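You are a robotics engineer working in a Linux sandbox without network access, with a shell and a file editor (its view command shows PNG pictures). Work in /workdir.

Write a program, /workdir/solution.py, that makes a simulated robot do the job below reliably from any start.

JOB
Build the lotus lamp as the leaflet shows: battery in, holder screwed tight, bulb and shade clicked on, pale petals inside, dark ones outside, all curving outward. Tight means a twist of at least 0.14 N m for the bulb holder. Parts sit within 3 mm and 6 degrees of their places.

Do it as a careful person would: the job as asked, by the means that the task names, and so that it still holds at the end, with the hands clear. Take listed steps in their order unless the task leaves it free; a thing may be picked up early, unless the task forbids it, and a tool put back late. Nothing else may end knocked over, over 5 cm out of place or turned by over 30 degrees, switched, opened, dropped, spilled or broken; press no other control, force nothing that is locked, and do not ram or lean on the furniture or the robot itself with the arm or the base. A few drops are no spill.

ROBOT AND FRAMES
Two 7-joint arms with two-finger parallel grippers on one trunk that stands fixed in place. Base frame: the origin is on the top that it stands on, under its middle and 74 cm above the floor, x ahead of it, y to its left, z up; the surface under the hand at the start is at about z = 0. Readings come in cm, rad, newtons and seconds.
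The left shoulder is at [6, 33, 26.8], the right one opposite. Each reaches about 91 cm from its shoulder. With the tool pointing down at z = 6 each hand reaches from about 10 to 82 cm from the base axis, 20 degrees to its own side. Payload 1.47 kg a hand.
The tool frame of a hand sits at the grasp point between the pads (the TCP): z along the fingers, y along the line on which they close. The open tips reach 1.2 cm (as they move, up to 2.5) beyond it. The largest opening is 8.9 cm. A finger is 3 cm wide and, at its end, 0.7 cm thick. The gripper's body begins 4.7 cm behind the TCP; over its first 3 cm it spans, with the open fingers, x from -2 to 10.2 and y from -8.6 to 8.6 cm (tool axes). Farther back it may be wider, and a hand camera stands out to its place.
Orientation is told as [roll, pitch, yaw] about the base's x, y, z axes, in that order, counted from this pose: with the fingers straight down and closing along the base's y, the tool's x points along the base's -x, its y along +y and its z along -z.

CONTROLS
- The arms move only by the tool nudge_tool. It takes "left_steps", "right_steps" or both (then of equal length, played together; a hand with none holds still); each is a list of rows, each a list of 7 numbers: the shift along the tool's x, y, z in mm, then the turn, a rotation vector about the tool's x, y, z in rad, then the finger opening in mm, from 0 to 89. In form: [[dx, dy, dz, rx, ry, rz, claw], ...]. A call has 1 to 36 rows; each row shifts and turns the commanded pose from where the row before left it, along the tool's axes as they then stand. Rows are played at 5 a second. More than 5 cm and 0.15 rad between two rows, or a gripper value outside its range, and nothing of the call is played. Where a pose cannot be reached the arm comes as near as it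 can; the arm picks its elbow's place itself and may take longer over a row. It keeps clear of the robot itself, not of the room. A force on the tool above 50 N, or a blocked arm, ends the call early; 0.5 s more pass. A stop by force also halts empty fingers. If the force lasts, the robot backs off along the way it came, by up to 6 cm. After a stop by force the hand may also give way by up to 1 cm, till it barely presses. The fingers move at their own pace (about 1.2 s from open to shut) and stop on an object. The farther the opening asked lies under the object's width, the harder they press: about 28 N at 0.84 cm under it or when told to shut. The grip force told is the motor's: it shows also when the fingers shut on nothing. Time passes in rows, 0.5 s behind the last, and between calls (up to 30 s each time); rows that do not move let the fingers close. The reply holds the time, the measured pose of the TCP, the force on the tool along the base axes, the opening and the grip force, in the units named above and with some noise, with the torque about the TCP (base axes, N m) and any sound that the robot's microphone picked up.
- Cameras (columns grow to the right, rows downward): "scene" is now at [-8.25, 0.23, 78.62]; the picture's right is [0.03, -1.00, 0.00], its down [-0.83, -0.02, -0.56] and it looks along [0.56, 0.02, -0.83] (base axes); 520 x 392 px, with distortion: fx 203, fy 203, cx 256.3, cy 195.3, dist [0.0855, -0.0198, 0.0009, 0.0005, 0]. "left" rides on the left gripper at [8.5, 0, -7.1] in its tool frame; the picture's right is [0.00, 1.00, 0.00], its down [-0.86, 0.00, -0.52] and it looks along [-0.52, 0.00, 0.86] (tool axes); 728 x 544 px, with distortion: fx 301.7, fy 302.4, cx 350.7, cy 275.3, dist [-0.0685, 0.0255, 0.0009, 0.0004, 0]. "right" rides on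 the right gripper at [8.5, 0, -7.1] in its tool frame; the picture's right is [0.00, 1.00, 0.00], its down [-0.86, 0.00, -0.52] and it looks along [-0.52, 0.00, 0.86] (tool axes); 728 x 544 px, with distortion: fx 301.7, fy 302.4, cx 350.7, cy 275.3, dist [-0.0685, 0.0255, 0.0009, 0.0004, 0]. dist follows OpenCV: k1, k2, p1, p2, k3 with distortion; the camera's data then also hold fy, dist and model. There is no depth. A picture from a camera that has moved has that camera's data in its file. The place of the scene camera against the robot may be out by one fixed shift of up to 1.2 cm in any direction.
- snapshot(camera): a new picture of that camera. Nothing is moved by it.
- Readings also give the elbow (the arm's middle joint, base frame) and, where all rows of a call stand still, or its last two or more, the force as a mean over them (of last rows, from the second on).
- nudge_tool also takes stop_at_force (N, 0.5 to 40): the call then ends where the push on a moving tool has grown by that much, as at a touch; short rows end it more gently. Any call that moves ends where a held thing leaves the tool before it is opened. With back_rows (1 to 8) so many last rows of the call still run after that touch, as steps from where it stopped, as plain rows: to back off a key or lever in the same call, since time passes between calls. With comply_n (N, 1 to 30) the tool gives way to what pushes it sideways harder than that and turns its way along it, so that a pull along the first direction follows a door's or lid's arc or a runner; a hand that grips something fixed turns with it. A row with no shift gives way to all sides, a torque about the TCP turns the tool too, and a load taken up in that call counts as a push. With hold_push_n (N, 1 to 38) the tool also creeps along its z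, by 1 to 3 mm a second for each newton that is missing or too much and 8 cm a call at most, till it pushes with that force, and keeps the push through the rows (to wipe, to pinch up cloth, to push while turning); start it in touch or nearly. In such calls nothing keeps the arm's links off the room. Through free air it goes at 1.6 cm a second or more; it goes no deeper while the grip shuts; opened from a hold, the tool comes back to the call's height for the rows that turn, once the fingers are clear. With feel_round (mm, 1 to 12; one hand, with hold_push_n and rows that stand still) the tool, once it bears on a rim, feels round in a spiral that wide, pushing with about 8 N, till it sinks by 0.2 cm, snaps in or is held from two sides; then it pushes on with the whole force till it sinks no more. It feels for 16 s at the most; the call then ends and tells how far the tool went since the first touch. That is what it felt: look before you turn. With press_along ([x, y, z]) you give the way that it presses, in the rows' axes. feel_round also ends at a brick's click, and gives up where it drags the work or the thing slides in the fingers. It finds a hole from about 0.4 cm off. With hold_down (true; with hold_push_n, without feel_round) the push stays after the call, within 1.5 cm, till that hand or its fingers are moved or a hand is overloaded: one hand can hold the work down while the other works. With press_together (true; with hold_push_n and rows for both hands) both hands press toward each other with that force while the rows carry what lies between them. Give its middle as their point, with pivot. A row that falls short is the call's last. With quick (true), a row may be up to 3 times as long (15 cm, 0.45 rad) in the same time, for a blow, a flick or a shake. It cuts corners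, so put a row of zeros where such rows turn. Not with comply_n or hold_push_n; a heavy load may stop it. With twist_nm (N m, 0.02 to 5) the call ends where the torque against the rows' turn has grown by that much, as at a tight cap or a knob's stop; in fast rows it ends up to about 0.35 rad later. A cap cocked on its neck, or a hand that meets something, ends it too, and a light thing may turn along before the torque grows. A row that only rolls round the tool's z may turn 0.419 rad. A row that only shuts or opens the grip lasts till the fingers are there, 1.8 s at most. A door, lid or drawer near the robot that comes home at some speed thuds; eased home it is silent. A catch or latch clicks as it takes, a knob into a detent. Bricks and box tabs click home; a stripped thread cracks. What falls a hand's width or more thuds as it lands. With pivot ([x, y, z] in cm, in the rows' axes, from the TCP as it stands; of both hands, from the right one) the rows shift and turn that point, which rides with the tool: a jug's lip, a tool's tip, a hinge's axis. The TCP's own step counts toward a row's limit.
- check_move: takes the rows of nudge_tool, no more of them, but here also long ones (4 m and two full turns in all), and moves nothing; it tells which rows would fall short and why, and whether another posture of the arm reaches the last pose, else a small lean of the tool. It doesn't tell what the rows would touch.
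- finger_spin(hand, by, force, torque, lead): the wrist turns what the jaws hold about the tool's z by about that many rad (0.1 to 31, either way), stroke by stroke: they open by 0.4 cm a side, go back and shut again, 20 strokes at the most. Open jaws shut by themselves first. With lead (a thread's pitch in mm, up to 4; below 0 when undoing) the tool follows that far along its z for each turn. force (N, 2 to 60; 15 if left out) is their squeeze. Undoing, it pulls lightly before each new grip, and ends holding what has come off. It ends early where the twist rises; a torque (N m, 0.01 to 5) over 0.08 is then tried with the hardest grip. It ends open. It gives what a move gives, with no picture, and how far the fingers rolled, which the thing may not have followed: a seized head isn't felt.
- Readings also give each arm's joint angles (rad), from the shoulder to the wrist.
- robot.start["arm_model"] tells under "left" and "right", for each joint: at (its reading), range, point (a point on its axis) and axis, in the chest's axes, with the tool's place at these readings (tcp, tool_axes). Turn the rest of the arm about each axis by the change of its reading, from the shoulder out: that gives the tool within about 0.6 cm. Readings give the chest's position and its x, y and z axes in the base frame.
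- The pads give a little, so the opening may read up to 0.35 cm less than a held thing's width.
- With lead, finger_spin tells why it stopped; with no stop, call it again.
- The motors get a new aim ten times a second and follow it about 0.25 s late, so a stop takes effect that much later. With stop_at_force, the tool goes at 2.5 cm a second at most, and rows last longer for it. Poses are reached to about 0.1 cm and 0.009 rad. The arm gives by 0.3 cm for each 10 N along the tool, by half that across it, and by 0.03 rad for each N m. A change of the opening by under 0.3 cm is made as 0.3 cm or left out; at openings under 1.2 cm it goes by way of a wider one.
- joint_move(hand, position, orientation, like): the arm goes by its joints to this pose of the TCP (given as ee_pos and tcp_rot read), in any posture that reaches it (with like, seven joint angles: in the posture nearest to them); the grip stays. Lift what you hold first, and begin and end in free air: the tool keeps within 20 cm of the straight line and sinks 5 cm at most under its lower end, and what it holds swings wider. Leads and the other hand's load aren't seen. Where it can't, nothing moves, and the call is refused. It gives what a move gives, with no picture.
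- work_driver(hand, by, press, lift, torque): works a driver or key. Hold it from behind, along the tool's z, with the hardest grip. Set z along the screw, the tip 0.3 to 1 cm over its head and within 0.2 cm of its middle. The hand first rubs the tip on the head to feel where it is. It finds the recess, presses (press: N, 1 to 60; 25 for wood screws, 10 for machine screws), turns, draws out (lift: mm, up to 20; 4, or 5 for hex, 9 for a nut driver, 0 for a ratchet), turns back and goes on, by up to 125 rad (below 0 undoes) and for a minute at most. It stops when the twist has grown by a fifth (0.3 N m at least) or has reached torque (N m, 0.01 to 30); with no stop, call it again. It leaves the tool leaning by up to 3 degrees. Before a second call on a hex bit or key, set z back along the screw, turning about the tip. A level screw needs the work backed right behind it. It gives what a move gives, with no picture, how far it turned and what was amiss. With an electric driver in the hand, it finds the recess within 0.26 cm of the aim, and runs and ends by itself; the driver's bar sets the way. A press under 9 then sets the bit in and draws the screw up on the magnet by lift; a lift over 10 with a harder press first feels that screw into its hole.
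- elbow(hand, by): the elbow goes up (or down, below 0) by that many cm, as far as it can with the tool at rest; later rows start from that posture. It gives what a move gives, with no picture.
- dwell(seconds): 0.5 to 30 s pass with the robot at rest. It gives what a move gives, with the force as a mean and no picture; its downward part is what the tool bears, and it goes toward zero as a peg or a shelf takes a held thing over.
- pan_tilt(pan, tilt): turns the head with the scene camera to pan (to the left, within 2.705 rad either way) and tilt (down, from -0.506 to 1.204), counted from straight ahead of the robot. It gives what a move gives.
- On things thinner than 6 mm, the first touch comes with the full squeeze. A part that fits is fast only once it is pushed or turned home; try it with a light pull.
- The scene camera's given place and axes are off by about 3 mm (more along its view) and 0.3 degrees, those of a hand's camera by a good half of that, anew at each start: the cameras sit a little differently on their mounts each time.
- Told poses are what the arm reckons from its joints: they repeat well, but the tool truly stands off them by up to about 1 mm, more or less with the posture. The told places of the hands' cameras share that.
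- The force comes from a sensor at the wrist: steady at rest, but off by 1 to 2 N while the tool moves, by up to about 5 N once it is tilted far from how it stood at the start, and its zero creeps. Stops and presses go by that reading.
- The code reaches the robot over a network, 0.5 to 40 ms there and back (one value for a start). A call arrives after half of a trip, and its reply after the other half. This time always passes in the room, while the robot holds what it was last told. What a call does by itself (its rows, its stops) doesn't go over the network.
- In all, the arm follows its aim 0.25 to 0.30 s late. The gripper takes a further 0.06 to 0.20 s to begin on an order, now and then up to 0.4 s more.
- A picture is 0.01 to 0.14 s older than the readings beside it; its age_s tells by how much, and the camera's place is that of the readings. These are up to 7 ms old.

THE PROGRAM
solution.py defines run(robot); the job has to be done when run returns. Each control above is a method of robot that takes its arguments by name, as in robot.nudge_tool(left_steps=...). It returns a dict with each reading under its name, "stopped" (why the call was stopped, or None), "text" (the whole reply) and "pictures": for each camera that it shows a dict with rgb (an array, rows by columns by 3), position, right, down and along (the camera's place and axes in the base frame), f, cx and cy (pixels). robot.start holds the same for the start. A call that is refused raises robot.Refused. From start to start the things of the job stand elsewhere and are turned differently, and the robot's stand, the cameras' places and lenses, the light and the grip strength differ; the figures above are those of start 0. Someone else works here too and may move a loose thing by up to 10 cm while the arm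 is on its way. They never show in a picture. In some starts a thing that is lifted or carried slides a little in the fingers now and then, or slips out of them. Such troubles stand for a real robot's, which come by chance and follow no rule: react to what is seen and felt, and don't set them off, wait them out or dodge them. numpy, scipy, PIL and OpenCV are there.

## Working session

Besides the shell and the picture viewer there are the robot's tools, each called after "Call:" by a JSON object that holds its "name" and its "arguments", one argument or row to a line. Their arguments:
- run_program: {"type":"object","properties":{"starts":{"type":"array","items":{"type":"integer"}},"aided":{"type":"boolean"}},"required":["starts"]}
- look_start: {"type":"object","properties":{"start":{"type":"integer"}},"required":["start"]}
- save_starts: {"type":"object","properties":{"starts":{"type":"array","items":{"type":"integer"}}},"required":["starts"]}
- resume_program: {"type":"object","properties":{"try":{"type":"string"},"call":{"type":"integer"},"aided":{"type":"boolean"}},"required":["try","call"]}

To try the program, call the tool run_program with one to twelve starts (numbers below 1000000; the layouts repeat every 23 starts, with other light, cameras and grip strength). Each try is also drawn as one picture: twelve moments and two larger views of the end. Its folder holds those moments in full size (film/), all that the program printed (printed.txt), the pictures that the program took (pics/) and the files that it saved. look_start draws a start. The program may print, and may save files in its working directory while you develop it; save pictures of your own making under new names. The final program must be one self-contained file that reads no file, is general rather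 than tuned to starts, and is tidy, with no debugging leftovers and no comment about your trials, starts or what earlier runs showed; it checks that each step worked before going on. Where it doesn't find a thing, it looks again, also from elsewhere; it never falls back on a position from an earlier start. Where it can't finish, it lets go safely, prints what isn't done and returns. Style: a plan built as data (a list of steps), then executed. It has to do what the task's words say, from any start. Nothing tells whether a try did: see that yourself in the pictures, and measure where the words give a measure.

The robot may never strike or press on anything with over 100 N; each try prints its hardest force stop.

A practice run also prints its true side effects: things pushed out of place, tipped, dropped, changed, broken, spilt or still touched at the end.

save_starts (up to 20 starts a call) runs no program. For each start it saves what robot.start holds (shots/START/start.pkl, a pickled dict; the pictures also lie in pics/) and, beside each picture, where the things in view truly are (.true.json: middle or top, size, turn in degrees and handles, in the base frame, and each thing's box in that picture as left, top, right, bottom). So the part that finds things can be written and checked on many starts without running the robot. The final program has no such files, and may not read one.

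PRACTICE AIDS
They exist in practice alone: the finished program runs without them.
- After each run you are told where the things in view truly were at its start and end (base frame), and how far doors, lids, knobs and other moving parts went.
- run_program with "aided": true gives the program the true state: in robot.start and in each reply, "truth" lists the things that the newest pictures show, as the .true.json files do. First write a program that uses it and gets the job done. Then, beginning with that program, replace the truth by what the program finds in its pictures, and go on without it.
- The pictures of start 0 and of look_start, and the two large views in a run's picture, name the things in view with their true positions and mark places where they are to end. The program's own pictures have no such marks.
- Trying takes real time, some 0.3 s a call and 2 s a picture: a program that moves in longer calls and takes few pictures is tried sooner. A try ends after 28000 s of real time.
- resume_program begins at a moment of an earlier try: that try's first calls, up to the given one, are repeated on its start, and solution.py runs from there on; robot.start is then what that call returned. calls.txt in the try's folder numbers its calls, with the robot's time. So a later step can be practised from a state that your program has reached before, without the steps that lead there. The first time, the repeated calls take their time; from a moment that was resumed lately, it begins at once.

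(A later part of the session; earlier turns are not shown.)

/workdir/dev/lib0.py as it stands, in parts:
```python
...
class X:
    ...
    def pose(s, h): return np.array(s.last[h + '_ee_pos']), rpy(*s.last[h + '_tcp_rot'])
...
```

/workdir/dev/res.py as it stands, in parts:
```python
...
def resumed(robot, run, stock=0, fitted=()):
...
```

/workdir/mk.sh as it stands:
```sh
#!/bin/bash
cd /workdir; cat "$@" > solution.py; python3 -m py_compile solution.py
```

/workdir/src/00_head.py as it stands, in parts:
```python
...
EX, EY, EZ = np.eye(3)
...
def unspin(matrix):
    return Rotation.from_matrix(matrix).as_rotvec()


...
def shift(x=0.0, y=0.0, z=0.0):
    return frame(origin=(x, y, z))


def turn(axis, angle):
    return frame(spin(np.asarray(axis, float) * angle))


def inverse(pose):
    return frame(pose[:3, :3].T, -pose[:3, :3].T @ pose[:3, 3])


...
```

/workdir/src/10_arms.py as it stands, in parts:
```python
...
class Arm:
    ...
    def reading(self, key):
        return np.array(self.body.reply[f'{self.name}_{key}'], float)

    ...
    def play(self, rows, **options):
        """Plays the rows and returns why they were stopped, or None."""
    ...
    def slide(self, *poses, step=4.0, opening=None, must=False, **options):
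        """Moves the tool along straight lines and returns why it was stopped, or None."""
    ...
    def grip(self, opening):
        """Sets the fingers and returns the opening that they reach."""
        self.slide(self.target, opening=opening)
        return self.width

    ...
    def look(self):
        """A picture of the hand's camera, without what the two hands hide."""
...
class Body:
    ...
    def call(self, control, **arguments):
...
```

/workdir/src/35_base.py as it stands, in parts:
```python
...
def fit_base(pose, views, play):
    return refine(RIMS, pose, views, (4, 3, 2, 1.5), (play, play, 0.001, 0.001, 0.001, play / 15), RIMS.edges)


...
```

```bash
cd /workdir; cat dev/res.py; cat dev/x15.py; cat src/00_head.py | sed -n 1,108p; grep -B3 -m1 " finge " runs/030_start8/log.txt | cut -c1-150
```

```text
# ---- resuming helpers (development only)
def resumed(robot, run, stock=0, fitted=()):
    global SPY
    SPY = robot = Spy(robot)
    b = Builder(robot); bench = b.bench
    bench.base, cal = pickle.load(open(f'/workdir/runs/{run}/cal.pk', 'rb'))
    for a in bench.arms:
        a.mount, a.offset = cal[a.name]; a.target = a.pose
    KD = {k.name: k for k in KINDS}
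    base, loose = pickle.load(open(f'/workdir/runs/{run}/found.pk', 'rb'))
    bench.loose = [Thing(KD[n], p, s) for n, p, s in loose]
    for i in fitted:
        st = PLAN[i]; th = min((t for t in bench.loose if t.kind is st.kind), key=lambda t: t.middle[0]); b.note_fitted(st, th)
    bench.surveyed = True; bench.update()
    return b
def run(robot):
    out = sys.stdout
    try: experiment(robot)
    except Exception: print('RES EXC', traceback.format_exc())
    sys.stdout = out
    print(''.join(l[:200] + '\n' * (len(l) > 200) for l in open('log.txt') if l.startswith('RES X') or 'EXC' in l or 'heard' in l))
def experiment(robot):
    b = resumed(robot, '022_start1', fitted=(0, 1)); bench = b.bench; L, R = bench.arms
    def rep(t): print('RES X', t, R.pose[:3, 3] - R.offset, R.target[:3, 3] - R.offset, R.force, R.reading('tcp_rot'), R.reading('wrist_torque'))
    R.opening = 1.5
    rep('start')
    for k in range(2):
        R.play([[0, 0, 0, 0, 0, 0, 15]] * 8, comply_n=1.5); R.target = R.pose; rep('comply')
    R.grip(3.15); rep('open')
    for d in ((0,0,2),(0,0,2)):
        R.slide(shift(*d) @ R.target); rep(d)
"""Builds the lotus lamp with two arms, from parts that lie scattered over the board.

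Lengths are in cm, angles in rad, and a pose is a 4 x 4 matrix in the base frame.
"""
import copy
import functools
import itertools
from dataclasses import dataclass

import cv2
import numpy as np
from scipy import ndimage
from scipy.spatial import cKDTree
from scipy.spatial.distance import cdist
from scipy.spatial.transform import Rotation

cv2.setNumThreads(1)

# ---------------------------------------------------------------------------- geometry

EX, EY, EZ = np.eye(3)
FINGERS_DOWN = np.diag([-1.0, 1.0, -1.0])


class Trouble(Exception):
    """An attempt failed; the step may be tried afresh."""


class Changed(Trouble):
    """Things near a spot are not as they were believed to be."""

    def __init__(self, message, spot):
        super().__init__(message)
        self.spot = spot


class Refusal(Trouble):
    """The robot has refused a call."""


class Missing(Trouble):
    """None of the known parts will do."""


def unit(v):
    v = np.asarray(v, float)
    return v / np.maximum(np.linalg.norm(v, axis=-1, keepdims=True), 1e-9)


def spin(vector):
    return Rotation.from_rotvec(vector).as_matrix()


def unspin(matrix):
    return Rotation.from_matrix(matrix).as_rotvec()


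def frame(axes=np.eye(3), origin=(0, 0, 0)):
    pose = np.eye(4)
    pose[:3, :3], pose[:3, 3] = axes, origin
    return pose


def shift(x=0.0, y=0.0, z=0.0):
    return frame(origin=(x, y, z))


def turn(axis, angle):
    return frame(spin(np.asarray(axis, float) * angle))


def inverse(pose):
    return frame(pose[:3, :3].T, -pose[:3, :3].T @ pose[:3, 3])


def carry(pose, points):
    return np.asarray(points) @ pose[:3, :3].T + pose[:3, 3]


def aim(z, x, origin=(0, 0, 0)):
    """The pose with this z axis whose x axis lies nearest to x."""
    z = unit(z)
    y = unit(np.cross(z, x))
    return frame(np.c_[np.cross(y, z), y, z], origin)


def heading(angle):
    return np.array([np.cos(angle), np.sin(angle), 0.0])


def tool_pose(origin, roll=0.0, pitch=0.0, yaw=0.0):
    return frame(Rotation.from_euler('xyz', [roll, pitch, yaw]).as_matrix() @ FINGERS_DOWN, origin)


def apart(a, b):
    """Distance and angle between two poses."""
    return np.linalg.norm(a[:3, 3] - b[:3, 3]), np.linalg.norm(unspin(a[:3, :3].T @ b[:3, :3]))


def angle_between(a, b):
    return np.arccos(np.clip(unit(a) @ unit(b), -1, 1))


def blend(a, b, share):
    axes = a[:3, :3] @ spin(share * unspin(a[:3, :3].T @ b[:3, :3]))
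    return frame(axes, a[:3, 3] + share * (b[:3, 3] - a[:3, 3]))


RES   bear [0.06 0.01 0.77] F[-2.7 -2.   6.8]
RES   lowered [0.06 0.03 0.96] F[-2.7 -2.   6.8] w4.73
#108 t149.8 nudge R [44.03, 1.92, 8.79] [0.0, -0.003, -0.29] F[0.0, -0.1, 0.1] w5.96 g0.0  
#109 t183.0 finge R [44.01, 1.91, 8.35] [0.01, 0.002, 1.279] F[-0.4, -0.1, -0.1] w7.03 g0.0 {'by': 11, 'force': 25, 'lead': 2, 'torque': 0.2} fingers 
```

```bash
cd /workdir; cat > dev/x16.py <<'E'
def experiment(robot):
    start = int(os.getcwd().split('start')[-1])
    b = resumed(robot, f'030_start{start}', fitted=(0,)); bench = b.bench; L, R = bench.arms
    def rep(t): print('RES X', t, R.pose[:3, 3], R.reading('tcp_rot')[2], 'F', R.force, 'T', np.round(R.reading('wrist_torque'), 3).tolist(), R.width, R.grip_force, R.joints[6])
    if start == 8:
        for k in range(3):
            r = b.body.call('finger_spin', hand='right', by=11, force=15, lead=2)
            print('RES X', r['stopped'], [l for l in r['text'].split('\n') if 'rolled' in l or 'strokes' in l]); rep('spun')
            if r['stopped']: break
    R.target = R.pose; R.opening = R.width
    way = -1 if start in (6, 2) else 1
    R.slide(R.target @ turn(EZ, -0.4 * way)) if start != 2 else None
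    rep('open'); R.grip(3.9); rep('grip')
    for k in range(16 if start == 8 else 12):
        R.target = R.target @ turn(EZ, way * 0.03)
        R.play([[0, 0, 0, 0, 0, way * 0.03, 39], [0, 0, 0, 0, 0, 0, 39], [0, 0, 0, 0, 0, 0, 39]]); rep(k)
        if abs(R.reading('wrist_torque')[2]) > 0.4: break
    R.grip(6); rep('open')
    R.slide(R.target @ shift(z=-8), opening=8.9); v = R.look()
    best = max((fit_base(bench.base @ turn(EZ, a), [v], 0.3) for a in np.arange(-0.3, 0.31, 0.05)), key=lambda f: f[1])
    print('RES X base', (best[0] - bench.base)[:3, 3], np.degrees(unspin((inverse(bench.base) @ best[0])[:3, :3])), best[1])
E
./mk.sh src/*.py dev/devlib.py dev/log.py dev/res.py dev/x16.py
```

```text
(no output)
```

Call:
{"name": "resume_program", "arguments": {
  "try": "runs/030_start6",
  "call": 109
}}

```text
start 6: the program ran to its end; ended at 247 s after 17 calls; force stops 0; side effects: none; picture: runs/031_start6/film.png
truly, at the start (base frame, cm): battery pack middle [53.7, -14.3, 2.6], turned -28.0 degrees; pale lamp petal middle [59.3, -3.0, 1.4], turned 2.0 degrees; pale lamp petal middle [40.8, -22.6, 2.1], turned 159.0 degrees; pale lamp petal middle [46.6, -17.7, 2.3], turned -126.0 degrees; pale lamp petal middle [33.5, -15.2, 2.3], turned 47.0 degrees; pale lamp petal middle [44.0, -10.9, 1.4], turned 110.0 degrees; pale lamp petal middle [40.8, -33.5, 2.2], turned 58.0 degrees; pale lamp petal middle [55.6, -40.4, 1.0], turned -76.0 degrees; pale lamp petal middle [48.1, -37.6, 1.1], turned -173.0 degrees; dark lamp petal middle [49.1, 36.8, 2.5], turned 128.0 degrees; dark lamp petal middle [59.7, 24.9, 2.2], turned 158.0 degrees; dark lamp petal middle [58.9, 41.7, 1.6], turned 12.0 degrees; dark lamp petal middle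 [64.8, 10.6, 1.1], turned -1.0 degrees; dark lamp petal middle [53.6, 27.7, 3.1], turned -149.0 degrees; dark lamp petal middle [37.2, 25.2, 2.5], turned 94.0 degrees; dark lamp petal middle [32.4, 29.7, 2.7], turned -100.0 degrees
truly, at the end (base frame, cm): battery pack middle [44.0, 2.0, 4.6], turned -88.0 degrees; pale lamp petal middle [59.3, -3.0, 1.4], turned 2.0 degrees; pale lamp petal middle [40.8, -22.6, 2.1], turned 159.0 degrees; pale lamp petal middle [46.6, -17.7, 2.3], turned -126.0 degrees; pale lamp petal middle [33.5, -15.2, 2.3], turned 47.0 degrees; pale lamp petal middle [44.0, -10.9, 1.4], turned 110.0 degrees; pale lamp petal middle [40.8, -33.5, 2.2], turned 58.0 degrees; pale lamp petal middle [55.6, -40.5, 0.9], turned -77.0 degrees; pale lamp petal middle [48.1, -37.7, 1.1], turned -173.0 degrees; dark lamp petal middle [49.1, 36.8, 2.4], turned 128.0 degrees; dark lamp petal middle [59.7, 24.9, 2.2], turned 159.0 degrees; dark lamp petal middle [58.9, 41.7, 1.6], turned 12.0 degrees; dark lamp petal middle [64.9, 10.6, 1.1], turned -2.0 degrees; dark lamp petal middle [53.6, 27.7, 3.0], turned -148.0 degrees; dark lamp petal middle [37.3, 25.2, 2.4], turned 94.0 degrees; dark lamp petal middle [32.3, 29.6, 2.6], turned -100.0 degrees
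RES X open [44.06  1.87  8.23] 1.213 F [0.5 0.  0.6] T [-0.01, 0.06, 0.02] 7.09 0.0 2.428
RES X grip [44.02  1.89  8.25] 1.213 F [0.6 0.2 0.6] T [-0.01, 0.13, 0.0] 4.77 27.3 2.428
RES X 0 [44.02  1.89  8.25] 1.232 F [0.2 0.  0.4] T [0.02, 0.06, -0.23] 4.77 27.3 2.41
RES X 1 [44.02  1.89  8.26] 1.26 F [0.2 0.3 0.7] T [-0.01, 0.04, -0.25] 4.77 27.5 2.386
RES X 2 [44.02  1.89  8.26] 1.293 F [0.6 0.2 0.6] T [-0.01, 0.1, -0.23] 4.77 28.0 2.356
RES X 3 [44.02  1.89  8.26] 1.321 F [0.2 0.3 0.2] T [-0.03, 0.05, -0.19] 4.77 27.7 2.33
RES X 4 [44.03  1.89  8.26] 1.353 F [0.4 0.2 0.2] T [-0.02, 0.06, -0.17] 4.77 27.6 2.304
RES X 5 [44.03  1.89  8.26] 1.382 F [0.4 0.2 0.3] T [-0.02, 0.06, -0.15] 4.77 27.4 2.276
RES X 6 [44.03  1.9   8.26] 1.416 F [0.3 0.1 0.6] T [-0.02, 0.05, -0.15] 4.77 28.0 2.248
RES X 7 [44.03  1.9   8.26] 1.442 F [0.6 0.4 0.1] T [-0.05, 0.09, -0.14] 4.77 27.8 2.224
RES X 8 [44.03  1.9   8.26] 1.475 F [0.6 0.3 0.7] T [-0.04, 0.08, -0.13] 4.77 27.4 2.194
RES X 9 [44.03  1.9   8.28] 1.504 F [0.2 0.  0.4] T [0.01, 0.05, -0.12] 4.77 27.5 2.164
RES X 10 [44.03  1.9   8.28] 1.538 F [0.  0.1 0.5] T [-0.04, 0.0, -0.1] 4.77 27.7 2.136
RES X 11 [44.03  1.9   8.28] 1.564 F [0.  0.3 0.4] T [-0.05, 0.01, -0.09] 4.77 28.2 2.112
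RES X open [44.04  1.9   8.18] 1.573 F [0.3 0.2 0.4] T [-0.03, 0.03, 0.0] 5.97 0.0 2.103
RES X base [-0.03  0.08 -0.  ] [-0.   -0.   -0.04] 0.8478604524608286
```

Call:
{"name": "resume_program", "arguments": {
  "try": "runs/030_start8",
  "call": 108
}}

```text
start 8: the program ran to its end; ended at 247 s after 9 calls; force stops 0; side effects: none; picture: runs/032_start8/film.png
truly, at the start (base frame, cm): battery pack middle [48.0, -21.4, 2.6], turned -84.0 degrees; pale lamp petal middle [47.0, -26.9, 2.2], turned -135.0 degrees; pale lamp petal middle [47.6, -40.1, 0.7], turned 87.0 degrees; pale lamp petal middle [62.3, -14.2, 1.4], turned -18.0 degrees; pale lamp petal middle [36.1, -36.5, 1.2], turned 25.0 degrees; pale lamp petal middle [62.1, 2.1, 1.3], turned 30.0 degrees; pale lamp petal middle [50.6, -13.0, 1.4], turned -93.0 degrees; pale lamp petal middle [57.7, -6.9, 1.4], turned 88.0 degrees; pale lamp petal middle [30.1, -29.2, 1.8], turned 37.0 degrees; dark lamp petal middle [37.8, 17.4, 2.3], turned 66.0 degrees; dark lamp petal middle [46.4, 23.5, 3.2], turned 102.0 degrees; dark lamp petal middle [47.4, 44.7, 1.0], turned 18.0 degrees; dark lamp petal middle [53.5, 38.7, 3.2], turned 67.0 degrees; dark lamp petal middle [40.8, 23.6, 3.0], turned -175.0 degrees; dark lamp petal middle [33.8, 41.6, 1.6], turned 50.0 degrees; dark lamp petal middle [25.2, 34.9, 1.0], turned 133.0 degrees
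truly, at the end (base frame, cm): battery pack middle [43.9, 2.1, 4.6], turned -141.0 degrees; pale lamp petal middle [47.0, -26.9, 2.2], turned -135.0 degrees; pale lamp petal middle [47.6, -40.2, 0.7], turned 88.0 degrees; pale lamp petal middle [62.3, -14.2, 1.4], turned -18.0 degrees; pale lamp petal middle [36.1, -36.5, 1.2], turned 25.0 degrees; pale lamp petal middle [62.2, 2.1, 1.3], turned 30.0 degrees; pale lamp petal middle [50.6, -13.0, 1.4], turned -93.0 degrees; pale lamp petal middle [57.7, -6.9, 1.4], turned 88.0 degrees; pale lamp petal middle [30.0, -29.2, 1.7], turned 37.0 degrees; dark lamp petal middle [37.8, 17.3, 2.3], turned 67.0 degrees; dark lamp petal middle [46.4, 23.6, 3.2], turned 101.0 degrees; dark lamp petal middle [47.4, 44.7, 1.0], turned 18.0 degrees; dark lamp petal middle [53.6, 38.7, 3.2], turned 67.0 degrees; dark lamp petal middle [40.7, 23.7, 3.0], turned -176.0 degrees; dark lamp petal middle [33.8, 41.6, 1.6], turned 50.0 degrees; dark lamp petal middle [25.2, 34.9, 1.0], turned 133.0 degrees
RES X None ['fingers rolled: 10.996', 'strokes: 4']
RES X spun [44.01  1.98  8.34] 1.276 F [-0.8  0.   0.1] T [-0.01, -0.11, 0.0] 7.03 0.0 2.358
RES X it turns too hard, or the strokes slip, at about 0.52 N m ['fingers rolled: 8.255', 'strokes: 6', 'stopped: it turns too hard, or the strokes slip, at about 0.52 N m']
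RES X spun [43.89  2.05  8.07] -1.758 F [-0.7  0.2 -0.2] T [-0.03, -0.11, 0.0] 7.03 0.1 -0.588
RES X open [43.94  2.06  8.09] -1.356 F [ 0.2  0.2 -0.2] T [-0.03, 0.0, 0.0] 7.03 0.1 -0.967
RES X grip [43.92  2.07  8.1 ] -1.355 F [-0.1  0.3  0.4] T [-0.06, -0.04, 0.01] 4.76 26.9 -0.967
RES X 0 [43.91  2.07  8.1 ] -1.381 F [ 0.  -0.2  0.1] T [-0.03, -0.04, 0.25] 4.76 27.0 -0.942
RES X 1 [43.91  2.07  8.1 ] -1.403 F [0.1 0.1 0.3] T [-0.06, -0.04, 0.45] 4.76 28.0 -0.922
RES X open [43.91  2.07  8.1 ] -1.421 F [-0.4  0.1  0.3] T [-0.02, -0.07, 0.0] 5.96 0.1 -0.906
RES X base [-0.14  0.09  0.  ] [-0.  -0.  17.4] 0.3847859446223327
```

```bash
cd /workdir; for s in 0 6 12; do echo "#### $s"; grep -E "====|!!!!" runs/030_start$s/log.txt | cut -c5-100 | awk '/====/{h=$0; next} {if(h)print h; h=""; print}'; done; for s in 0 6 12; do grep -c "base moved" runs/030_start$s/log.txt; grep -c "same" runs/030_start$s/log.txt; grep -c feel_round runs/030_start$s/log.txt;  grep -c REFUSED runs/030_start$s/log.txt; done
```

```text
#### 0
==== holder screwed tight t158.9 n103 cpu23
!!!! Changed the holder is not where it was
==== shade clicked on t394.5 n207 cpu29
!!!! Missing no shade is to be seen
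==== dark petal in socket 2 t1207.1 n781 cpu74
!!!! Trouble the dark petal keeps sliding in the fingers
==== dark petal in socket 4 t1299.4 n846 cpu77
!!!! Trouble the right hand missed the dark petal
!!!! Trouble the right hand missed the dark petal
!!!! Trouble the right hand missed the dark petal
!!!! Changed the dark petal is not where it was
==== dark petal in socket 8 t1508.3 n986 cpu84
!!!! Missing no dark petal is to be seen
#### 6
==== dark petal in socket 6 t1272.7 n848 cpu69
!!!! Changed the dark petal is stuck
!!!! Missing no dark petal can be grasped
==== dark petal in socket 8 t1395.9 n947 cpu77
!!!! Missing no dark petal can be grasped
!!!! Missing no dark petal can be grasped
!!!! Missing no dark petal can be grasped
!!!! Missing no dark petal can be grasped
!!!! Missing no dark petal can be grasped
!!!! Missing no dark petal can be grasped
!!!! Missing no dark petal can be grasped
!!!! Missing no dark petal can be grasped
#### 12
==== dark petal in socket 2 t1059.5 n711 cpu52
!!!! Trouble the hands find no place to pass the dark petal
!!!! Trouble the hands find no place to pass the dark petal
!!!! Trouble the hands find no place to pass the dark petal
==== dark petal in socket 6 t1250.3 n828 cpu96
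!!!! Trouble the dark petal has slipped out of the left hand
==== dark petal in socket 8 t1331.3 n886 cpu99
!!!! Missing no dark petal can be grasped
!!!! Trouble the dark petal in the left hand is not to be made out
!!!! Trouble the dark petal in the left hand is not to be made out
40
5
2
6
38
3
2
4
40
5
6
17
```

```bash
cd /workdir; awk '/==== holder/{f=1} /RES bring/{if(f)exit} f' runs/030_start0/log.txt | grep -E "RES" | cut -c1-150; echo; awk '/==== dark petal in socket 2/{f=1} /==== dark petal in socket 6/{f=0} f' runs/030_start0/log.txt | grep -E "RES|stopped|heard|REFUSED" | cut -c1-150 | head -75
```

```text
RES ==== holder screwed tight t158.9 n103 cpu23
RES pick right holder [ 63.44 -39.78   3.05] w4.8/6.2 at[-0.   -0.    3.89] tilt0.03 m2.12 endTrue
RES   pick s0.41 fill0.53 d[-0.02  0.09  0.09] r[0. 0. 0.] 
RES   pick s0.44 fill0.49 d[-0.02  0.04  0.01] r[-1. -0.  0.] 
RES !!!! Changed the holder is not where it was
RES stock [ 63.42 -39.69] [0, 1, 1, 0, 8, 8] cpu26 mem274
RES pick right holder [ 63.42 -39.72   3.07] w4.8/6.2 at[ 0.   -0.    3.89] tilt0.00 m2.12 endTrue
RES   pick s0.39 fill0.51 d[-0.03  0.07 -0.06] r[-0. -0.  0.] 
RES   pick s0.45 fill0.52 d[-0.02  0.01  0.15] r[-0. -0.  0.] 
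RES   feel short0.00 F[ 0.   0.5 -0.2]
RES   squeeze True w4.8/4.80 g21.7

RES ==== dark petal in socket 2 t1207.1 n781 cpu74
RES pick left dark petal [32.1  31.25  1.92] w5.4/6.8 at[0.   0.52 6.4 ] tilt0.04 m1.55 endFalse
RES   pick s0.74 fill0.86 d[ 0.06 -0.06 -0.07] r[ 1. -0.  0.] err[-0.04 -0.    0.04] dtilt-0 dyaw1
RES   pick s0.73 fill0.88 d[0.04 0.01 0.02] r[-1.  2.  2.] err[-0.    0.01  0.07] dtilt1 dyaw-0
RES   feel short0.00 F[-0.4 -0.2  1.6]
RES   squeeze True w5.3/5.40 g8.0
RES hand_over
RES   hand_over.measure 1v s0.67 foot[-0.13 -0.01  0.4 ] r[-1. -0. -0.] err[ 0.01 -0.16  0.04] dtilt-0 dyaw1
RES   hand_over.measure 2v s0.65 foot[ 0.01 -0.   -0.01] r[-0. -0. -0.] err[-0.   -0.14  0.05] dtilt-0 dyaw1
RES   feel short0.00 F[-0.1 -0.5 -1. ]
RES   squeeze True w0.51/0.55 g26.9
RES   hand_over.measure 2v s0.64 foot[0.02 0.1  0.11] r[-0.  1. -2.] err[-0.02 -0.1   0.04] dtilt0 dyaw1
RES bring n806
#807 joint_move REFUSED it found no way there; nothing moved {'hand': 'right', 'position': [49.102, 9.284, 29.224], 'orientation': [-0.201, -0.012, -0
RES   bring.steady 1v s0.43 foot[-0.56  0.12  0.02] r[-2. -7.  6.] err[-0.25  0.    0.04] dtilt7 dyaw-3
RES show ()
RES   show.measure 2v s0.76 foot[-0.11  0.14 -0.03] r[-1. -0.  2.] err[0.09 0.   0.08] dtilt0 dyaw-1
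RES   bring.steady 1v s0.52 foot[-0.75 -0.15  0.8 ] r[-2. -7.  8.] err[-0.06 -0.43 -0.65] dtilt8 dyaw-8
RES show ()
RES   show.measure 2v s0.76 foot[ 0.03 -0.03  0.06] r[ 0.  0. -0.] err[ 0.05 -0.03  0.04] dtilt-1 dyaw-1
RES   bring.steady 1v s0.51 foot[-0.84 -0.08  0.8 ] r[-2. -8.  7.] err[-0.1  -0.46 -0.8 ] dtilt9 dyaw-6
RES show ()
RES   show.measure 2v s0.75 foot[-0.04 -0.07 -0.  ] r[ 0. -0.  0.] err[ 0.03 -0.07  0.02] dtilt-1 dyaw-1
RES !!!! Trouble the dark petal keeps sliding in the fingers
RES show ()
RES   show.measure 2v s0.76 foot[-0.    0.09 -0.04] r[-0. -0.  0.] err[ 0.07 -0.    0.05] dtilt-1 dyaw-1
RES bring n832
RES   bring.steady 1v s0.43 foot[-0.36  0.06  0.05] r[-1. -6.  5.] err[-0.2   0.   -0.02] dtilt6 dyaw-5
RES   bring.steady 1v s0.46 foot[ 0.07 -0.01  0.01] r[0. 0. 0.] err[0.04 0.01 0.01] dtilt-1 dyaw-1
RES   bring.steady 1v s0.47 foot[ 0.05 -0.04  0.  ] r[ 0.  0. -0.] err[0.08 0.02 0.06] dtilt-1 dyaw-1
RES   bring.steady 1v s0.47 foot[ 0.04 -0.02  0.  ] r[-0.  0. -0.] err[0.08 0.02 0.06] dtilt-1 dyaw-1
RES base moved [-0.05 -0.04 -0.  ] [ 0. -0. -0.] 
#840 t1292.9 nudge R [48.28, 7.51, 14.51] [-0.22, -0.007, -0.382] F[-0.2, 0.7, 0.7] w0.51 g26.8 {'stop_at_force': 4} stopped in row 14 (right hand): t
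RES   feel short0.42 F[-0.2  0.7  0.7]
RES   bear [ 0.08 -0.01  0.4 ] F[-1.5  1.3  4.9]
RES   lowered [ 0.06  0.04 -0.06] F[-1.5  1.3  4.9] w0.51
RES base moved [0. 0. 0.] [0. 0. 0.] same
RES   in_place s0.79 fill0.65 d[ 0.03  0.14 -0.07] r[-2. -0.  1.] err[-0.04  0.07  0.04] dtilt-0 dyaw1
RES ==== dark petal in socket 4 t1299.4 n846 cpu77
RES pick left dark petal [38.02 20.1   2.56] w2.0/2.8 at[ 0.43  0.73 -0.26] tilt0.45 m0.69 endFalse
RES   pick s0.67 fill0.85 d[0.25 0.08 0.1 ] r[ 3. -1. -2.] err[0.07 0.18 0.06] dtilt44 dyaw179
RES   pick s0.63 fill0.84 d[ 0.01  0.11 -0.09] r[ 3. -1. -0.] err[ 0.09  0.29 -0.03] dtilt47 dyaw178
RES   feel short0.00 F[-0.4 -0.6  1.2]
RES   squeeze True w1.64/1.98 g8.8
RES hand_over
#859 joint_move REFUSED it found no way there; nothing moved {'hand': 'left', 'position': [44.589, 19.879, 14.434], 'orientation': [-0.109, 0.839, 1.3
RES   hand_over.measure 1v s0.56 foot[ 0.48 -0.01 -0.45] r[-15.  -5.   1.] err[ 0.01 -0.52  0.45] dtilt58 dyaw-179
RES   hand_over.measure 2v s0.45 foot[-0.46 -0.12  0.59] r[0. 3. 1.] err[ 0.12 -0.42 -0.02] dtilt55 dyaw-180
RES   feel short0.00 F[ 0.1 -0.8 -0.8]
RES   squeeze False w0.0/0.55 g22.6
RES !!!! Trouble the right hand missed the dark petal
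RES hand_over
RES   hand_over.measure 1v s0.53 foot[ 0.43 -0.04 -0.62] r[-4.  4.  1.] err[ 0.12 -0.56  0.78] dtilt40 dyaw179
RES   hand_over.measure 2v s0.43 foot[-0.48 -0.    0.89] r[2. 5. 1.] err[-0.02 -0.46  0.18] dtilt35 dyaw-179
RES   feel short0.00 F[ 0.4 -0.6 -0.9]
RES   squeeze False w0.0/0.55 g22.8
RES !!!! Trouble the right hand missed the dark petal
RES hand_over
RES   hand_over.measure 1v s0.51 foot[ 0.58  0.08 -1.02] r[-1.  2. -0.] err[ 0.03 -0.78  1.13] dtilt43 dyaw-178
RES   hand_over.measure 2v s0.34 foot[-0.44 -0.05  1.01] r[-0.  6.  1.] err[ 0.03 -0.56  0.47] dtilt37 dyaw-179
RES   feel short0.00 F[ 0.3 -0.8 -0.7]
RES   squeeze False w0.0/0.55 g22.5
RES !!!! Trouble the right hand missed the dark petal
RES put_down
#892 t1379.7 nudge L [57.92, 34.71, 4.74] [-0.353, -0.283, 1.897] F[-0.3, -0.5, 1.6] w1.6 g9.0 {'stop_at_force': 3} stopped in row 14 (left hand): the
RES   feel short0.26 F[-0.3 -0.5  1.6]
RES stock [59.92 28.62] [0, 0, 0, 0, 0, 3] cpu80 mem274
RES pick left dark petal [38.1  20.    2.64] w5.1/6.5 at[-0.39  1.42  6.  ] tilt0.00 m1.22 endFalse
RES   pick s0.03 fill0.04 d[-0.02  0.    0.  ] r[ 0.  0. -0.] err[-2.23 14.4  -6.46] dtilt71 dyaw-37
RES !!!! Changed the dark petal is not where it was
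RES stock [38.1 20. ] [0, 0, 0, 0, 0, 2] cpu82 mem274
RES pick left dark petal [29.83 38.82  1.19] w1.6/3.0 at[-0.   -1.71  0.93] tilt0.33 m2.01 endFalse
RES   pick s0.83 fill0.85 d[ 0.14 -0.09  0.11] r[1. 1. 1.] err[-7.63 -2.87  0.3 ] dtilt-0 dyaw-75
RES   pick s0.82 fill0.85 d[0.02 0.03 0.04] r[-0.  0.  0.] err[-7.61 -2.84  0.34] dtilt-0 dyaw-75
RES   feel short0.00 F[-0.7 -0.5  1. ]
```

```bash
cd /workdir; cat src/45_find.py
```

```text
# ---------------------------------------------------------------------------- finding parts

CHANNELS = NAMES + ['vein', 'bright']


class Volume:
    """For each small cell of a block of space, how much it looks like each material in the views."""

    CELL = 0.34

    def __init__(self, views, low, high):
        self.low, self.size = np.r_[low, 0], np.r_[np.ceil(np.subtract(high, low) / self.CELL), 23].astype(int)
        total = np.zeros((*self.size, len(CHANNELS) + 1), np.float32)
        for view in views:
            maps = self.maps(view)
            first, last = (np.clip((view.place[:2] + span - low) / self.CELL, 0, self.size[:2]).astype(int)
                           for span in (-27, 27))
            if (last > first).all():
                cells = np.stack(np.mgrid[first[0]:last[0], first[1]:last[1], :1], -1)[:, :, 0] * self.CELL + self.low
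                weight = np.float32(np.linalg.norm(cells - view.place, axis=-1, keepdims=True) / 30) ** -4
                for k in range(self.size[2]):
                    pixels = view.project(cells + k * self.CELL * EZ)
                    values = np.concatenate([sample(part, pixels) for part in maps], -1)
                    total[first[0]:last[0], first[1]:last[1], k] += weight * values
        self.cover = total[:, :, 6, -1] / 255
        self.cells = np.zeros((*self.size, len(CHANNELS)), np.uint8)
        for k in range(self.size[2]):
            self.cells[:, :, k] = 255 * total[:, :, k, :-1] / np.maximum(total[:, :, k, -1:], 60)

    @staticmethod
    def maps(view):
        """The view's likeness to each channel, and where it is free, in stacks of at most four."""
        colours = view.colours()
        purple = cv2.GaussianBlur(colours[..., 0], (0, 0), 0.8)
        size = int(1.4 * view.lens[0, 0] / max(view.place[2], 12)) | 1
        filled = cv2.morphologyEx(purple, cv2.MORPH_CLOSE, cv2.getStructuringElement(cv2.MORPH_ELLIPSE, (size, size)))
        vein = np.clip(2.5 * (filled - purple) / np.maximum(filled, 0.3) - 0.15, 0, 1) * (filled > 0.35) * (purple > -0.05)
        light = cv2.GaussianBlur(colours[..., 2], (0, 0), 1.5)
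        light -= cv2.morphologyEx(light, cv2.MORPH_OPEN, np.ones((4 * size + 1,) * 2))
        bright = likeness(colours, 'steel') * np.clip(6 * light - 0.3, 0, 1)
        layers = [likeness(colours, name) for name in NAMES] + [vein, bright, np.ones_like(vein)]
        layers = [np.uint8(255 * layer * view.free) for layer in layers]
        return [np.dstack(layers[i:i + 4]) for i in range(0, len(layers), 4)]

    def score(self, pattern, axes, origins):
        """How well the pattern fits, for turns and places that broadcast against each other."""
        offsets = (axes @ pattern.points.T).swapaxes(-1, -2)
        index = np.float32((origins - self.low) / self.CELL + 0.5)[..., None, :] + np.float32(offsets / self.CELL)
        index = np.clip(index.astype(np.int32), 0, self.size - 1)
        return self.cells[index[..., 0], index[..., 1], index[..., 2], pattern.channels] @ pattern.weights / 255


class Pattern:
    """What a kind of part looks like in a volume when it rests in a certain way.

    Each group is a channel, a weight and points in the part's frame.
    """

    def __init__(self, kind, axes, centre, groups, tilts):
        self.kind, self.rest, self.tilts = kind, frame(axes) @ shift(*-centre), tilts
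        self.points = carry(self.rest, np.concatenate([points for *_, points in groups]))
        self.channels = np.concatenate([[CHANNELS.index(name)] * len(points) for name, _, points in groups])
        self.weights = np.float32(np.concatenate([[weight / len(points)] * len(points) for _, weight, points in groups]))
        self.height = -carry(self.rest, kind.shape.points)[:, 2].min()
        self.yaws = np.arange(0, 6.28, 0.175) if any(tilts) else np.zeros(1)

    def seeds(self, volume, count):
        """The best distinct poses on a coarse grid."""
        key = ndimage.maximum_filter(volume.cells[..., self.channels[0]].max(2), 5 - 4 * self.kind.is_petal)
        spots = 2 * volume.CELL * np.argwhere(key[::2, ::2] > 90) + volume.low[:2]
        if not len(spots):
            return []
        origins = np.concatenate([np.c_[spots, np.full(len(spots), self.height + z)] for z in (0.2, 0.9, 1.7, 2.6)])
        turns = spin(self.yaws[:, None] * EZ)
        scores = np.array([volume.score(self, axes, origins) for axes in turns])
        poses = []
        while len(poses) < count and scores.max() > 0.3:
            i, j = np.unravel_index(scores.argmax(), scores.shape)
            poses.append(frame(turns[i], origins[j]))
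            near = np.linalg.norm((origins - origins[j])[:, :2], axis=1) < 2.2
            scores[np.ix_(np.cos(self.yaws - self.yaws[i]) > 0.8, near)] = 0
        return poses

    def climb(self, volume, pose, chance):
        """Improves a seed by drawing poses about it and moving toward the best of them."""
        spread = np.array([0.35, 0.35, 0.5, *self.tilts, 0.09 * any(self.tilts)])
        mean, sigma = np.zeros(6), spread
        for _ in range(9):
            draws = mean + sigma * chance.standard_normal((160, 6))
            scores = volume.score(self, pose[:3, :3] @ spin(draws[:, 3:]), pose[:3, 3] + draws[:, :3])
            best = np.argsort(-scores)[:20]
            mean, sigma = draws[best].mean(0), 0.45 * sigma + 0.6 * draws[best].std(0)
        pose = frame(pose[:3, :3] @ spin(mean[3:]), pose[:3, 3] + mean[:3])
        return Thing(self.kind, pose @ self.rest, float(scores[best].mean()))


def petal_patterns(kind):
    shape = kind.shape

    def blade(shares, across, beyond=0.0):
        widths = shape.half_width * np.interp(shares, shape.STATIONS, shape.WIDTHS)
        return [shape.section(share)[:3, 3] + x * (width + beyond) * EX for share, width in zip(shares, widths) for x in across]

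    sides = blade(np.linspace(0.06, 0.9, 11), (-0.8, 0.8)) + blade(np.linspace(0.15, 0.75, 5), (-0.5, 0.5))
    groups = [(shape.material, 0.7, sides + blade([0.96], [0])),
              (shape.material, -0.45, blade(np.linspace(0.06, 1, 11), (-1, 1), 0.4) + blade([1.06], [0])),
              ('vein', 0.5, blade(np.linspace(0.4, 0.8, 9), [0])), ('vein', -0.3, sides[22:]),
              ('tab', 0.4, lattice((-0.5, 0.5, 2), (0, 0, 1), (0.3, 2.1, 4))),
              ('tab', -0.25, np.r_[lattice((-1.25, 1.25, 2), (0, 0, 1), (0.2, 1.8, 3)), [(0, 0, -0.5)]])]
    chord = shape.section(1)[:3, 3]
    return [Pattern(kind, spin(np.pi / 2 * EY) @ aim(chord, side * EY)[:3, :3].T, shape.section(0.45)[:3, 3], groups, (0.2, 0.1))
            for side in (-1, 1)]


def round_patterns(kind, key):
    """Patterns of a round part that lies, stands or stands on its head; key is its most telling material."""
    shape, patterns = kind.shape, []
    for tilt in (np.pi / 2,) if shape is BULB else (np.pi / 2, 0, np.pi):
        axes = spin(tilt * EY)
        up = shape.normals @ axes[2]
        rim = (np.abs(up) < 0.25) & (np.linalg.norm(shape.normals, axis=1) > 0.5)
        groups = []
        for name in [key] + [name for name in NAMES if name != key]:
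            faces, weight = (shape.materials == NAMES.index(name)) & (up > -0.05), 0.8 if name == key else 0.4
            if faces.any():
                channel = 'bright' if name == 'white' else name
                groups.append((channel, weight, shape.centres[faces] - 0.1 * shape.normals[faces]))
                groups.append((channel, -0.7 * weight, (shape.centres + 0.7 * shape.normals)[rim]))
        patterns.append(Pattern(kind, axes, shape.middle, groups, (0, 0.06 * np.sin(tilt).round())))
    return patterns


PATTERNS = (petal_patterns(PALE_KIND) + petal_patterns(DARK_KIND) + round_patterns(BATTERY_KIND, 'blue')
            + round_patterns(HOLDER_KIND, 'black') + round_patterns(BULB_KIND, 'flame') + round_patterns(SHADE_KIND, 'white'))


def best_views(views, thing, count=4):
    """The nearest views that show the thing."""
    points = thing.points[::5]
    shown = [np.mean(sample(view.free, view.project(points))) for view in views]
    order = np.argsort([np.linalg.norm(view.place - thing.middle) / (share + 1e-3) for view, share in zip(views, shown)])
    return [views[i] for i in order if shown[i] > 0.3][:count]


def filled(thing, views):
    """The share of the thing that the views show, and how much of that has its materials' colours."""
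    fits, area = [np.zeros(5)], 1
    for view in views:
        image = paint(view, thing.kind.shape, thing.pose)[0][::2, ::2]
        rows, columns = np.nonzero(image * view.free[::2, ::2])
        fits.append(likeness(view.colours(2.0 * np.c_[columns, rows]), image[rows, columns] - 1))
        area += np.count_nonzero(image)
    fits = np.concatenate(fits)
    return len(fits) / area, float(fits.mean())


def settle(thing, views, reaches=(7, 5, 3, 2, 2), play=(1.5, 0.4)):
    """The thing, moved onto its outline in the views."""
    place, tilt, roll = play[0], play[1], play[1]
    if not thing.kind.is_petal:
        tilt, roll = 0.02 if abs(thing.pose[2, 2]) > 0.98 else tilt, 0.01
    return Thing(thing.kind, *refine(thing.kind.shape, thing.pose, views, reaches, (place, place, place, tilt, tilt, roll)))


def fit_in_hand(thing, views, play):
    """The thing, moved onto its outline in views that are placed in the tool frame.

    Round parts stay midway between the pads, and all but the bulging bulb stay parallel to them.
    """
    shape, pose, (place, tilt) = thing.kind.shape, thing.pose, play
    play = (place, place, place, tilt, tilt, tilt)
    if not thing.kind.is_petal:
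        rocks = shape is BULB
        along = pose[:3, 2] * (1, rocks, 1)
        pose = aim(along, np.cross(EY, along), thing.middle * (1, 0, 1)) @ shift(*-shape.middle)
        play = (place, 0.02, place, tilt if rocks else 0.005, tilt, 0.005)
    fits = [Thing(thing.kind, *refine(shape, pose, views, (12, 8, 5, 3, 2, 2) if place > 0.2 else (4, 3, 2), play))]
    pads, across = shift(z=1.6), pose[:3, 0] * np.sign(pose[1, 0])
    if thing.kind.is_petal and 0.7 < across[1] < 0.99:
        squared = pads @ frame(spin(np.cross(across, EY))) @ inverse(pads) @ pose
        fits.append(Thing(thing.kind, *refine(shape, squared, views, (12, 8, 5, 3, 2, 2), play)))
    best = strongest(fits) if strongest(fits).support > fits[0].support + 0.03 else fits[0]
    if best.support < 0.5 and place > 0.2:
        slips = [pads @ turn(EY, angle) @ inverse(pads) for angle in (-0.5, -0.3, -0.15, 0.15, 0.3, 0.5)]
        slips += [shift(x, 0, z) for x, z in ((0.9, 0), (-0.9, 0), (0, 0.9), (0, -0.9))]
        slid = strongest([Thing(thing.kind, *refine(shape, slip @ pose, views, (14, 8, 5, 3, 2, 2), play)) for slip in slips])
        best = slid if slid.support > best.support + 0.1 else best
    return best


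def overlap(a, b):
    """The share of a that lies under or over b, and by how much b is higher there."""
    ours, theirs = a.points, b.points
    gap, nearest = cKDTree(theirs[:, :2]).query(ours[:, :2], distance_upper_bound=0.4)
    near = np.isfinite(gap)
    return near.mean(), np.mean(theirs[nearest[near], 2] - ours[near, 2]) if near.any() else 0.0


def covering(thing, others):
    """The things that lie on this one."""
    pairs = [(other, *overlap(thing, other)) for other in others
             if other is not thing and np.linalg.norm((other.middle - thing.middle)[:2]) < 13]
    return [other for other, share, rise in pairs if share > 0.02 and 0 < rise < 4]


def standing_petals(views, base):
    """The petals that stand in the stands."""
    found = []
    for stand, kind, angle in itertools.product(STANDS, (PALE_KIND, DARK_KIND), (0, np.pi)):
        thing = Thing(kind, base @ stand @ turn(EZ, angle) @ shift(z=-1.95))
        near = best_views(views, thing, 5)
        if len(near) > 1 and filled(thing, near)[1] > 0.62:
            fit = settle(thing, near, (5, 3, 2, 2), (0.2, 0.06))
            if fit.support > 0.42 and filled(fit, near)[1] > 0.7:
                found.append(fit)
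    return found


def plausible(thing, base):
    """Whether the thing rests above the table and before the leaflet."""
    x, y, z = carry(inverse(base), thing.points).T
    in_leaflet = (x + 15.2 + 0.577 * z < -0.8) & (np.abs(y) < 21)
    return z.min() > -0.7 and not in_leaflet.any()


def alike(a, b):
    """Whether two things are guesses at the same part."""
    parallel = not a.kind.is_petal or abs(a.pose[:3, 2] @ b.pose[:3, 2]) > 0.7
    return a.kind is b.kind and parallel and np.linalg.norm(a.middle - b.middle) < 2


def end_for_end(thing):
    centre = shift(*thing.kind.shape.middle)
    return Thing(thing.kind, thing.pose @ centre @ turn(EX, np.pi) @ inverse(centre), thing.support)


def print_upright(view, pose):
    """How clearly the "3.7 V" on a battery in this pose reads upright; below zero if it stands on its head."""
    angle, z = np.meshgrid(np.radians(np.arange(0, 480, 2)), np.linspace(2.5, 0.9, 30))
    outward = np.stack([np.cos(angle), np.sin(angle), 0 * angle], -1)
    band = carry(pose, 1.52 * outward + z[..., None] * EZ)
    shown = np.sum(unit(view.place - band) * (outward @ pose[:3, :3].T), -1) > 0.3
    shown &= view.sees(band.reshape(-1, 3)).reshape(shown.shape)
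    red = np.log(sample(view.rgb, view.project(band))[..., 0] + np.float32(15))
    ink = shown * np.clip(2 * (red - cv2.morphologyEx(red, cv2.MORPH_OPEN, np.ones((7, 7)))) - 0.2, 0, 1)
    ink = np.maximum(ink - np.median(ink, 0), 0)
    strokes = [[(2, 2), (6, 1), (10, 3), (9, 7), (5, 8), (10, 10), (10, 13), (6, 15), (2, 14)], [(15, 14), (15, 15)],
               [(20, 1), (30, 1), (24, 15)], [(36, 1), (42, 15), (48, 1)]]
    text = cv2.polylines(np.zeros((17, 51), np.float32), [np.int32(stroke) for stroke in strokes], False, 1, 2)
    up, down = (cv2.matchTemplate(ink, turned_text, cv2.TM_CCORR).max() for turned_text in (text, text[::-1, ::-1].copy()))
    return (up - down) / text.sum()


def strongest(things):
    return max(things, key=lambda thing: thing.support)


def confirm(guesses, views, base):
    """The best fit from these guesses at one part; None if the views don't bear it out."""
    near = best_views(views, guesses[0])
    share, fill = filled(guesses[0], near)
    if len(near) < 2 or share < 0.25 or fill < 0.4:
        return None
    fits = [settle(guess, near) for guess in guesses]
    if not guesses[0].kind.is_petal:
        lying = [fit for fit in fits if abs(fit.pose[2, 2]) < 0.5]
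        fits += [settle(end_for_end(fit), near, (12, 8, 5, 3, 2, 2)) for fit in lying]
    fit = settle(strongest(fits), near, (5, 3, 2))
    good = fit.support > (0.42 if fit.kind.is_petal else 0.3) and filled(fit, near)[1] > 0.58
    if fit.kind is BATTERY_KIND and fit.pose[2, 2] < -0.9:
        fit = end_for_end(fit)
    return fit if good and plausible(fit, base) else None


def guess(kind, volume, least):
    """Poses in which the volume looks like a part of this kind, best first."""
    chance = np.random.default_rng(0)
    guesses = [pattern.climb(volume, seed, chance) for pattern in PATTERNS if pattern.kind is kind
               for seed in pattern.seeds(volume, 12 if kind.is_petal else 5)]
    return sorted((thing for thing in guesses if thing.support > least), key=lambda thing: -thing.support)


def detect(views, base, corners, wanted, fitted, known):
    """The loose parts that the views show between two corners, up to the number wanted of each kind.

    The known parts are tried as guesses too. Petals that others cover are found in a second round.
    """
    views = [view.behind([thing for thing in fitted if thing.kind.shape not in (BATTERY, HOLDER)]) for view in views]
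    found = standing_petals(views, base)
    views = [view.behind(found) for view in views]
    for least in (0.9, 0.3):
        kinds = [kind for kind in KINDS[::-1] if sum(thing.kind is kind for thing in found) < wanted[kind]]
        volume = kinds and Volume(views, *corners)
        for kind in kinds:
            guesses = guess(kind, volume, least if kind.is_petal else 0.3) + [thing for thing in known if thing.kind is kind]
            guesses, fits = [thing for thing in guesses if plausible(thing, base)], []
            while guesses:
                rivals = [thing for thing in guesses if alike(thing, guesses[0])]
                guesses = [thing for thing in guesses if thing not in rivals]
                fit = confirm([thing for i, thing in enumerate(rivals) if i < 3 or thing in known], views, base)
                if fit and kind.is_petal:
                    views = [view.behind([fit]) for view in views]
                fits += [fit] if fit else []
            found += fits if kind.is_petal or not fits else [strongest(fits)]
    return found
```

```bash
cd /workdir/dev; cat t_plan.py; cat fake.py | head -60; awk '/==== dark petal in socket 6/{f=1} f' ../runs/030_start6/log.txt | grep -E "RES|stopped|heard|REFUSED" | cut -c1-150 | grep -vE "steady|measure|base moved" | head -40
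```

```text
import glob,pickle,sys,time
exec(open('/workdir/dev/off.py').read());exec(open('/workdir/dev/fake.py').read().replace('from off import *','').split("if __name__")[0])
KD={k.name:k for k in KINDS}
def layout(r): 
    b,f=pk(f'/workdir/runs/{r}/found.pk');return b,[Thing(KD[n],T,s) for n,T,s in f]
LB=[]
print_upright=lambda *a:LB.pop() if LB else .1
settle=lambda t,*a,**k:Thing(t.kind,t.pose,.8);fit_in_hand=settle;filled=lambda *a:(1,.9)
Bench.follow_base=lambda s,v:None;Bench.surprising=lambda *a:False;Bench.before=lambda s,v,t:v;View.behind=lambda s,t:s;View.balance=lambda s,b:None
def _stock(s,*a): s.fresh=s.surveyed=True;s.update()
Bench.take_stock=_stock
Arm.holds=property(lambda s:s.held is not None)
def _sq(arm,kind,width): arm.grip(width);return True
Fetcher.squeeze=staticmethod(_sq)
def _spin(s,**k): s.r=dict(s.r,stopped='torque asked');s.t+=80;return s.r
Fake.finger_spin=_spin
_t=Builder.touch
def _touch(s,*a): _t(s,*a);s.body.snaps+=1;return 0
Builder.touch=_touch
_p=Fetcher.pick
def _pick(s,arm,thing,g,path):
    print(f'   pick {arm.name[0]} {thing.kind.name} {thing.middle.round(0)} w{g.width:.1f}/{g.opening:.1f} at {inverse(g.hold)[:3,3].round(1)} tilt {np.arccos(-g.pose[2,2]):.2f} m{g.merit:.2f} t{s.bench.body.robot.t:.0f} cpu{time.process_time():.0f}') if V else 0
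    G.append(g.merit);return _p(s,arm,thing,g,path)
Fetcher.pick=_pick
V='v' in sys.argv
for r in sys.argv[1:]:
    if r=='v':continue
    LB[:]=[-.1,0,0,0];G=[];c0=time.process_time();n=int(r.split('start')[1]);f=Fake(n%23,False);B=Builder(f);B.bench.base,B.bench.loose=layout(r);B.bench.take_stock()
    for st in PLAN:
        if not B.carry_out(st):break
    B.stand_down();print(r,len(B.done),'t',round(f.t),'calls',f.calls,'cpu',round(time.process_time()-c0),'picks',len(G),'worst merits',np.sort(G)[:4])
from off import *
class Fake:
    """kinematics only"""
    class Refused(Exception): pass
    def __init__(s,n,verbose=True):
        s.start=pk(f'/workdir/shots/{n}/start.pkl');s.r=dict(s.start);s.b=Body(s);s.t=0;s.v=verbose;s.cmd={h:a.pose for h,a in s.b.arms.items()};s.calls=0
    def set(s,h,q,T):
        s.r=dict(s.r);s.cmd[h]=T;s.r[h+'_joint angles']=q;s.r[h+'_ee_pos']=T[:3,3];s.r[h+'_tcp_rot']=Rotation.from_matrix(T[:3,:3]@FINGERS_DOWN).as_euler('xyz');s.r['stopped']=None;s.calls+=1
    def joint_move(s,hand,position,orientation,like):
        q=np.array(like);dt=.9+np.max(abs(q-s.r[hand+'_joint angles'])*[1.4,1.4,1.4,1.4,1,1,1]);s.t+=dt;s.set(hand,q,tool_pose(position,*orientation))
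        if s.v:print(f'{s.t:.0f} J',hand[0],np.array(position),q)
        return s.r
    def nudge_tool(s,left_steps=None,right_steps=None,**k):
        h='left' if left_steps else 'right';rows=left_steps or right_steps;T=s.cmd[h];q=np.array(s.r[h+'_joint angles'])[None];ch=s.b.arms[h].chain
        for r in rows:
            T=T@frame(spin(r[3:6]),np.array(r[:3])/10);q,ok=ch.solve(T,q,4,False)
        s.t+=.5+.2*len(rows);s.set(h,q[0],T);s.r[h+'_gripper_width']=rows[-1][6]/10
        if s.v:print(f'{s.t:.0f} n',h[0],T[:3,3],q[0],'' if ok[0] else 'SHORT')
        return s.r
    def snapshot(s,camera):
        p=dict(s.start['pictures'][camera]);C=s.cmd[camera]@CAMERA;p.update(position=C[:3,3],right=C[:3,0],down=C[:3,1],along=C[:3,2]);return {'pictures':{camera:p}}
if __name__=='__main__':
    for n in(0,1):
        f=Fake(n,n==1);body=Body(f);b=Bench(body);b.base=shift(44,-3 if n==0 else 2);b.update();t=time.time();vs=b.survey();print(len(vs),f.t,time.time()-t)
        g=lattice((24,68,12),(-52,52,27),(2,0,1));g[:,1]+=b.base[1,3];print(sum((v.sees(g)&(np.linalg.norm(g-v.place,axis=1)<38)).astype(int) for v in vs).reshape(12,27)[::-1,::-1])
RES ==== dark petal in socket 6 t1272.7 n848 cpu69
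RES pick left dark petal [37.41 25.19  2.45] w5.0/6.4 at[-0.45  0.65  5.05] tilt0.00 m-0.20 endFalse
RES   pick s0.88 fill0.88 d[-0.12  0.14 -0.06] r[-0.  0. -2.] err[-0.01  0.02 -0.01] dtilt1 dyaw-0
RES   pick s0.86 fill0.89 d[ 0.01 -0.02  0.02] r[ 0. -0. -0.] err[-0.    0.01  0.01] dtilt1 dyaw-0
RES   feel short0.00 F[-0.3 -0.5  0. ]
RES   squeeze True w4.81/4.95 g8.0
#859 t1291.0 nudge L [39.03, 25.18, 4.91] [-0.033, 0.012, -3.093] F[-0.2, -0.8, -0.4] w4.41 g0.1 {'stop_at_force': 12} stopped in row 4 (left hand): t
RES !!!! Changed the dark petal is stuck
RES stock [37.27 25.29] [0, 0, 0, 0, 0, 2] cpu71 mem276
RES !!!! Missing no dark petal can be grasped
RES stock [43.15  1.95] [0, 0, 0, 0, 0, 2] cpu76 mem276
RES pick left dark petal [37.31 25.52  2.29] w5.0/5.8 at[-0.47  0.51  5.11] tilt0.00 m-0.32 endFalse
RES   pick s0.87 fill0.88 d[-0.09 -0.11 -0.01] r[-0.  0.  0.] err[ 0.02  0.01 -0.12] dtilt1 dyaw-0
RES   pick s0.86 fill0.88 d[ 0.01 -0.    0.06] r[-0.  0. -0.] err[ 0.03  0.01 -0.06] dtilt1 dyaw-0
RES   feel short0.00 F[-0.1 -0.7 -0.2]
RES   squeeze True w4.92/5.02 g7.4
RES hand_over
RES   feel short0.00 F[ 0.7 -0.5  0.8]
RES   squeeze True w0.51/0.55 g26.2
RES bring n933
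#941 t1389.6 nudge R [39.63, -8.57, 14.56] [-0.201, 0.0, 2.731] F[0.5, -0.6, 1.4] w0.51 g26.6 {'stop_at_force': 4} stopped in row 14 (right hand): the
RES   feel short0.47 F[ 0.5 -0.6  1.4]
RES   bear [0.01 0.01 0.45] F[-1.4 -2.4  7.4]
RES   lowered [ 0.03 -0.01 -0.01] F[-1.4 -2.4  7.4] w0.51
RES   in_place s0.83 fill0.70 d[-0.06 -0.19 -0.06] r[-2. -0.  0.] err[0.13 0.01 0.05] dtilt-0 dyaw1
RES ==== dark petal in socket 8 t1395.9 n947 cpu77
RES !!!! Missing no dark petal can be grasped
RES stock [43.14  2.03] [0, 0, 0, 0, 0, 1] cpu81 mem276
RES !!!! Missing no dark petal can be grasped
RES stock [43.14  2.03] [0, 0, 0, 0, 0, 1] cpu86 mem276
RES !!!! Missing no dark petal can be grasped
RES stock [43.14  2.03] [0, 0, 0, 0, 0, 1] cpu90 mem276
RES !!!! Missing no dark petal can be grasped
RES stock [43.14  2.03] [0, 0, 0, 0, 0, 1] cpu94 mem276
RES !!!! Missing no dark petal can be grasped
RES stock [43.14  2.03] [0, 0, 0, 0, 0, 1] cpu97 mem276
RES !!!! Missing no dark petal can be grasped
RES stock [43.14  2.03] [0, 0, 0, 0, 0, 1] cpu101 mem276
RES !!!! Missing no dark petal can be grasped
RES stock [43.14  2.03] [0, 0, 0, 0, 0, 1] cpu104 mem276
```

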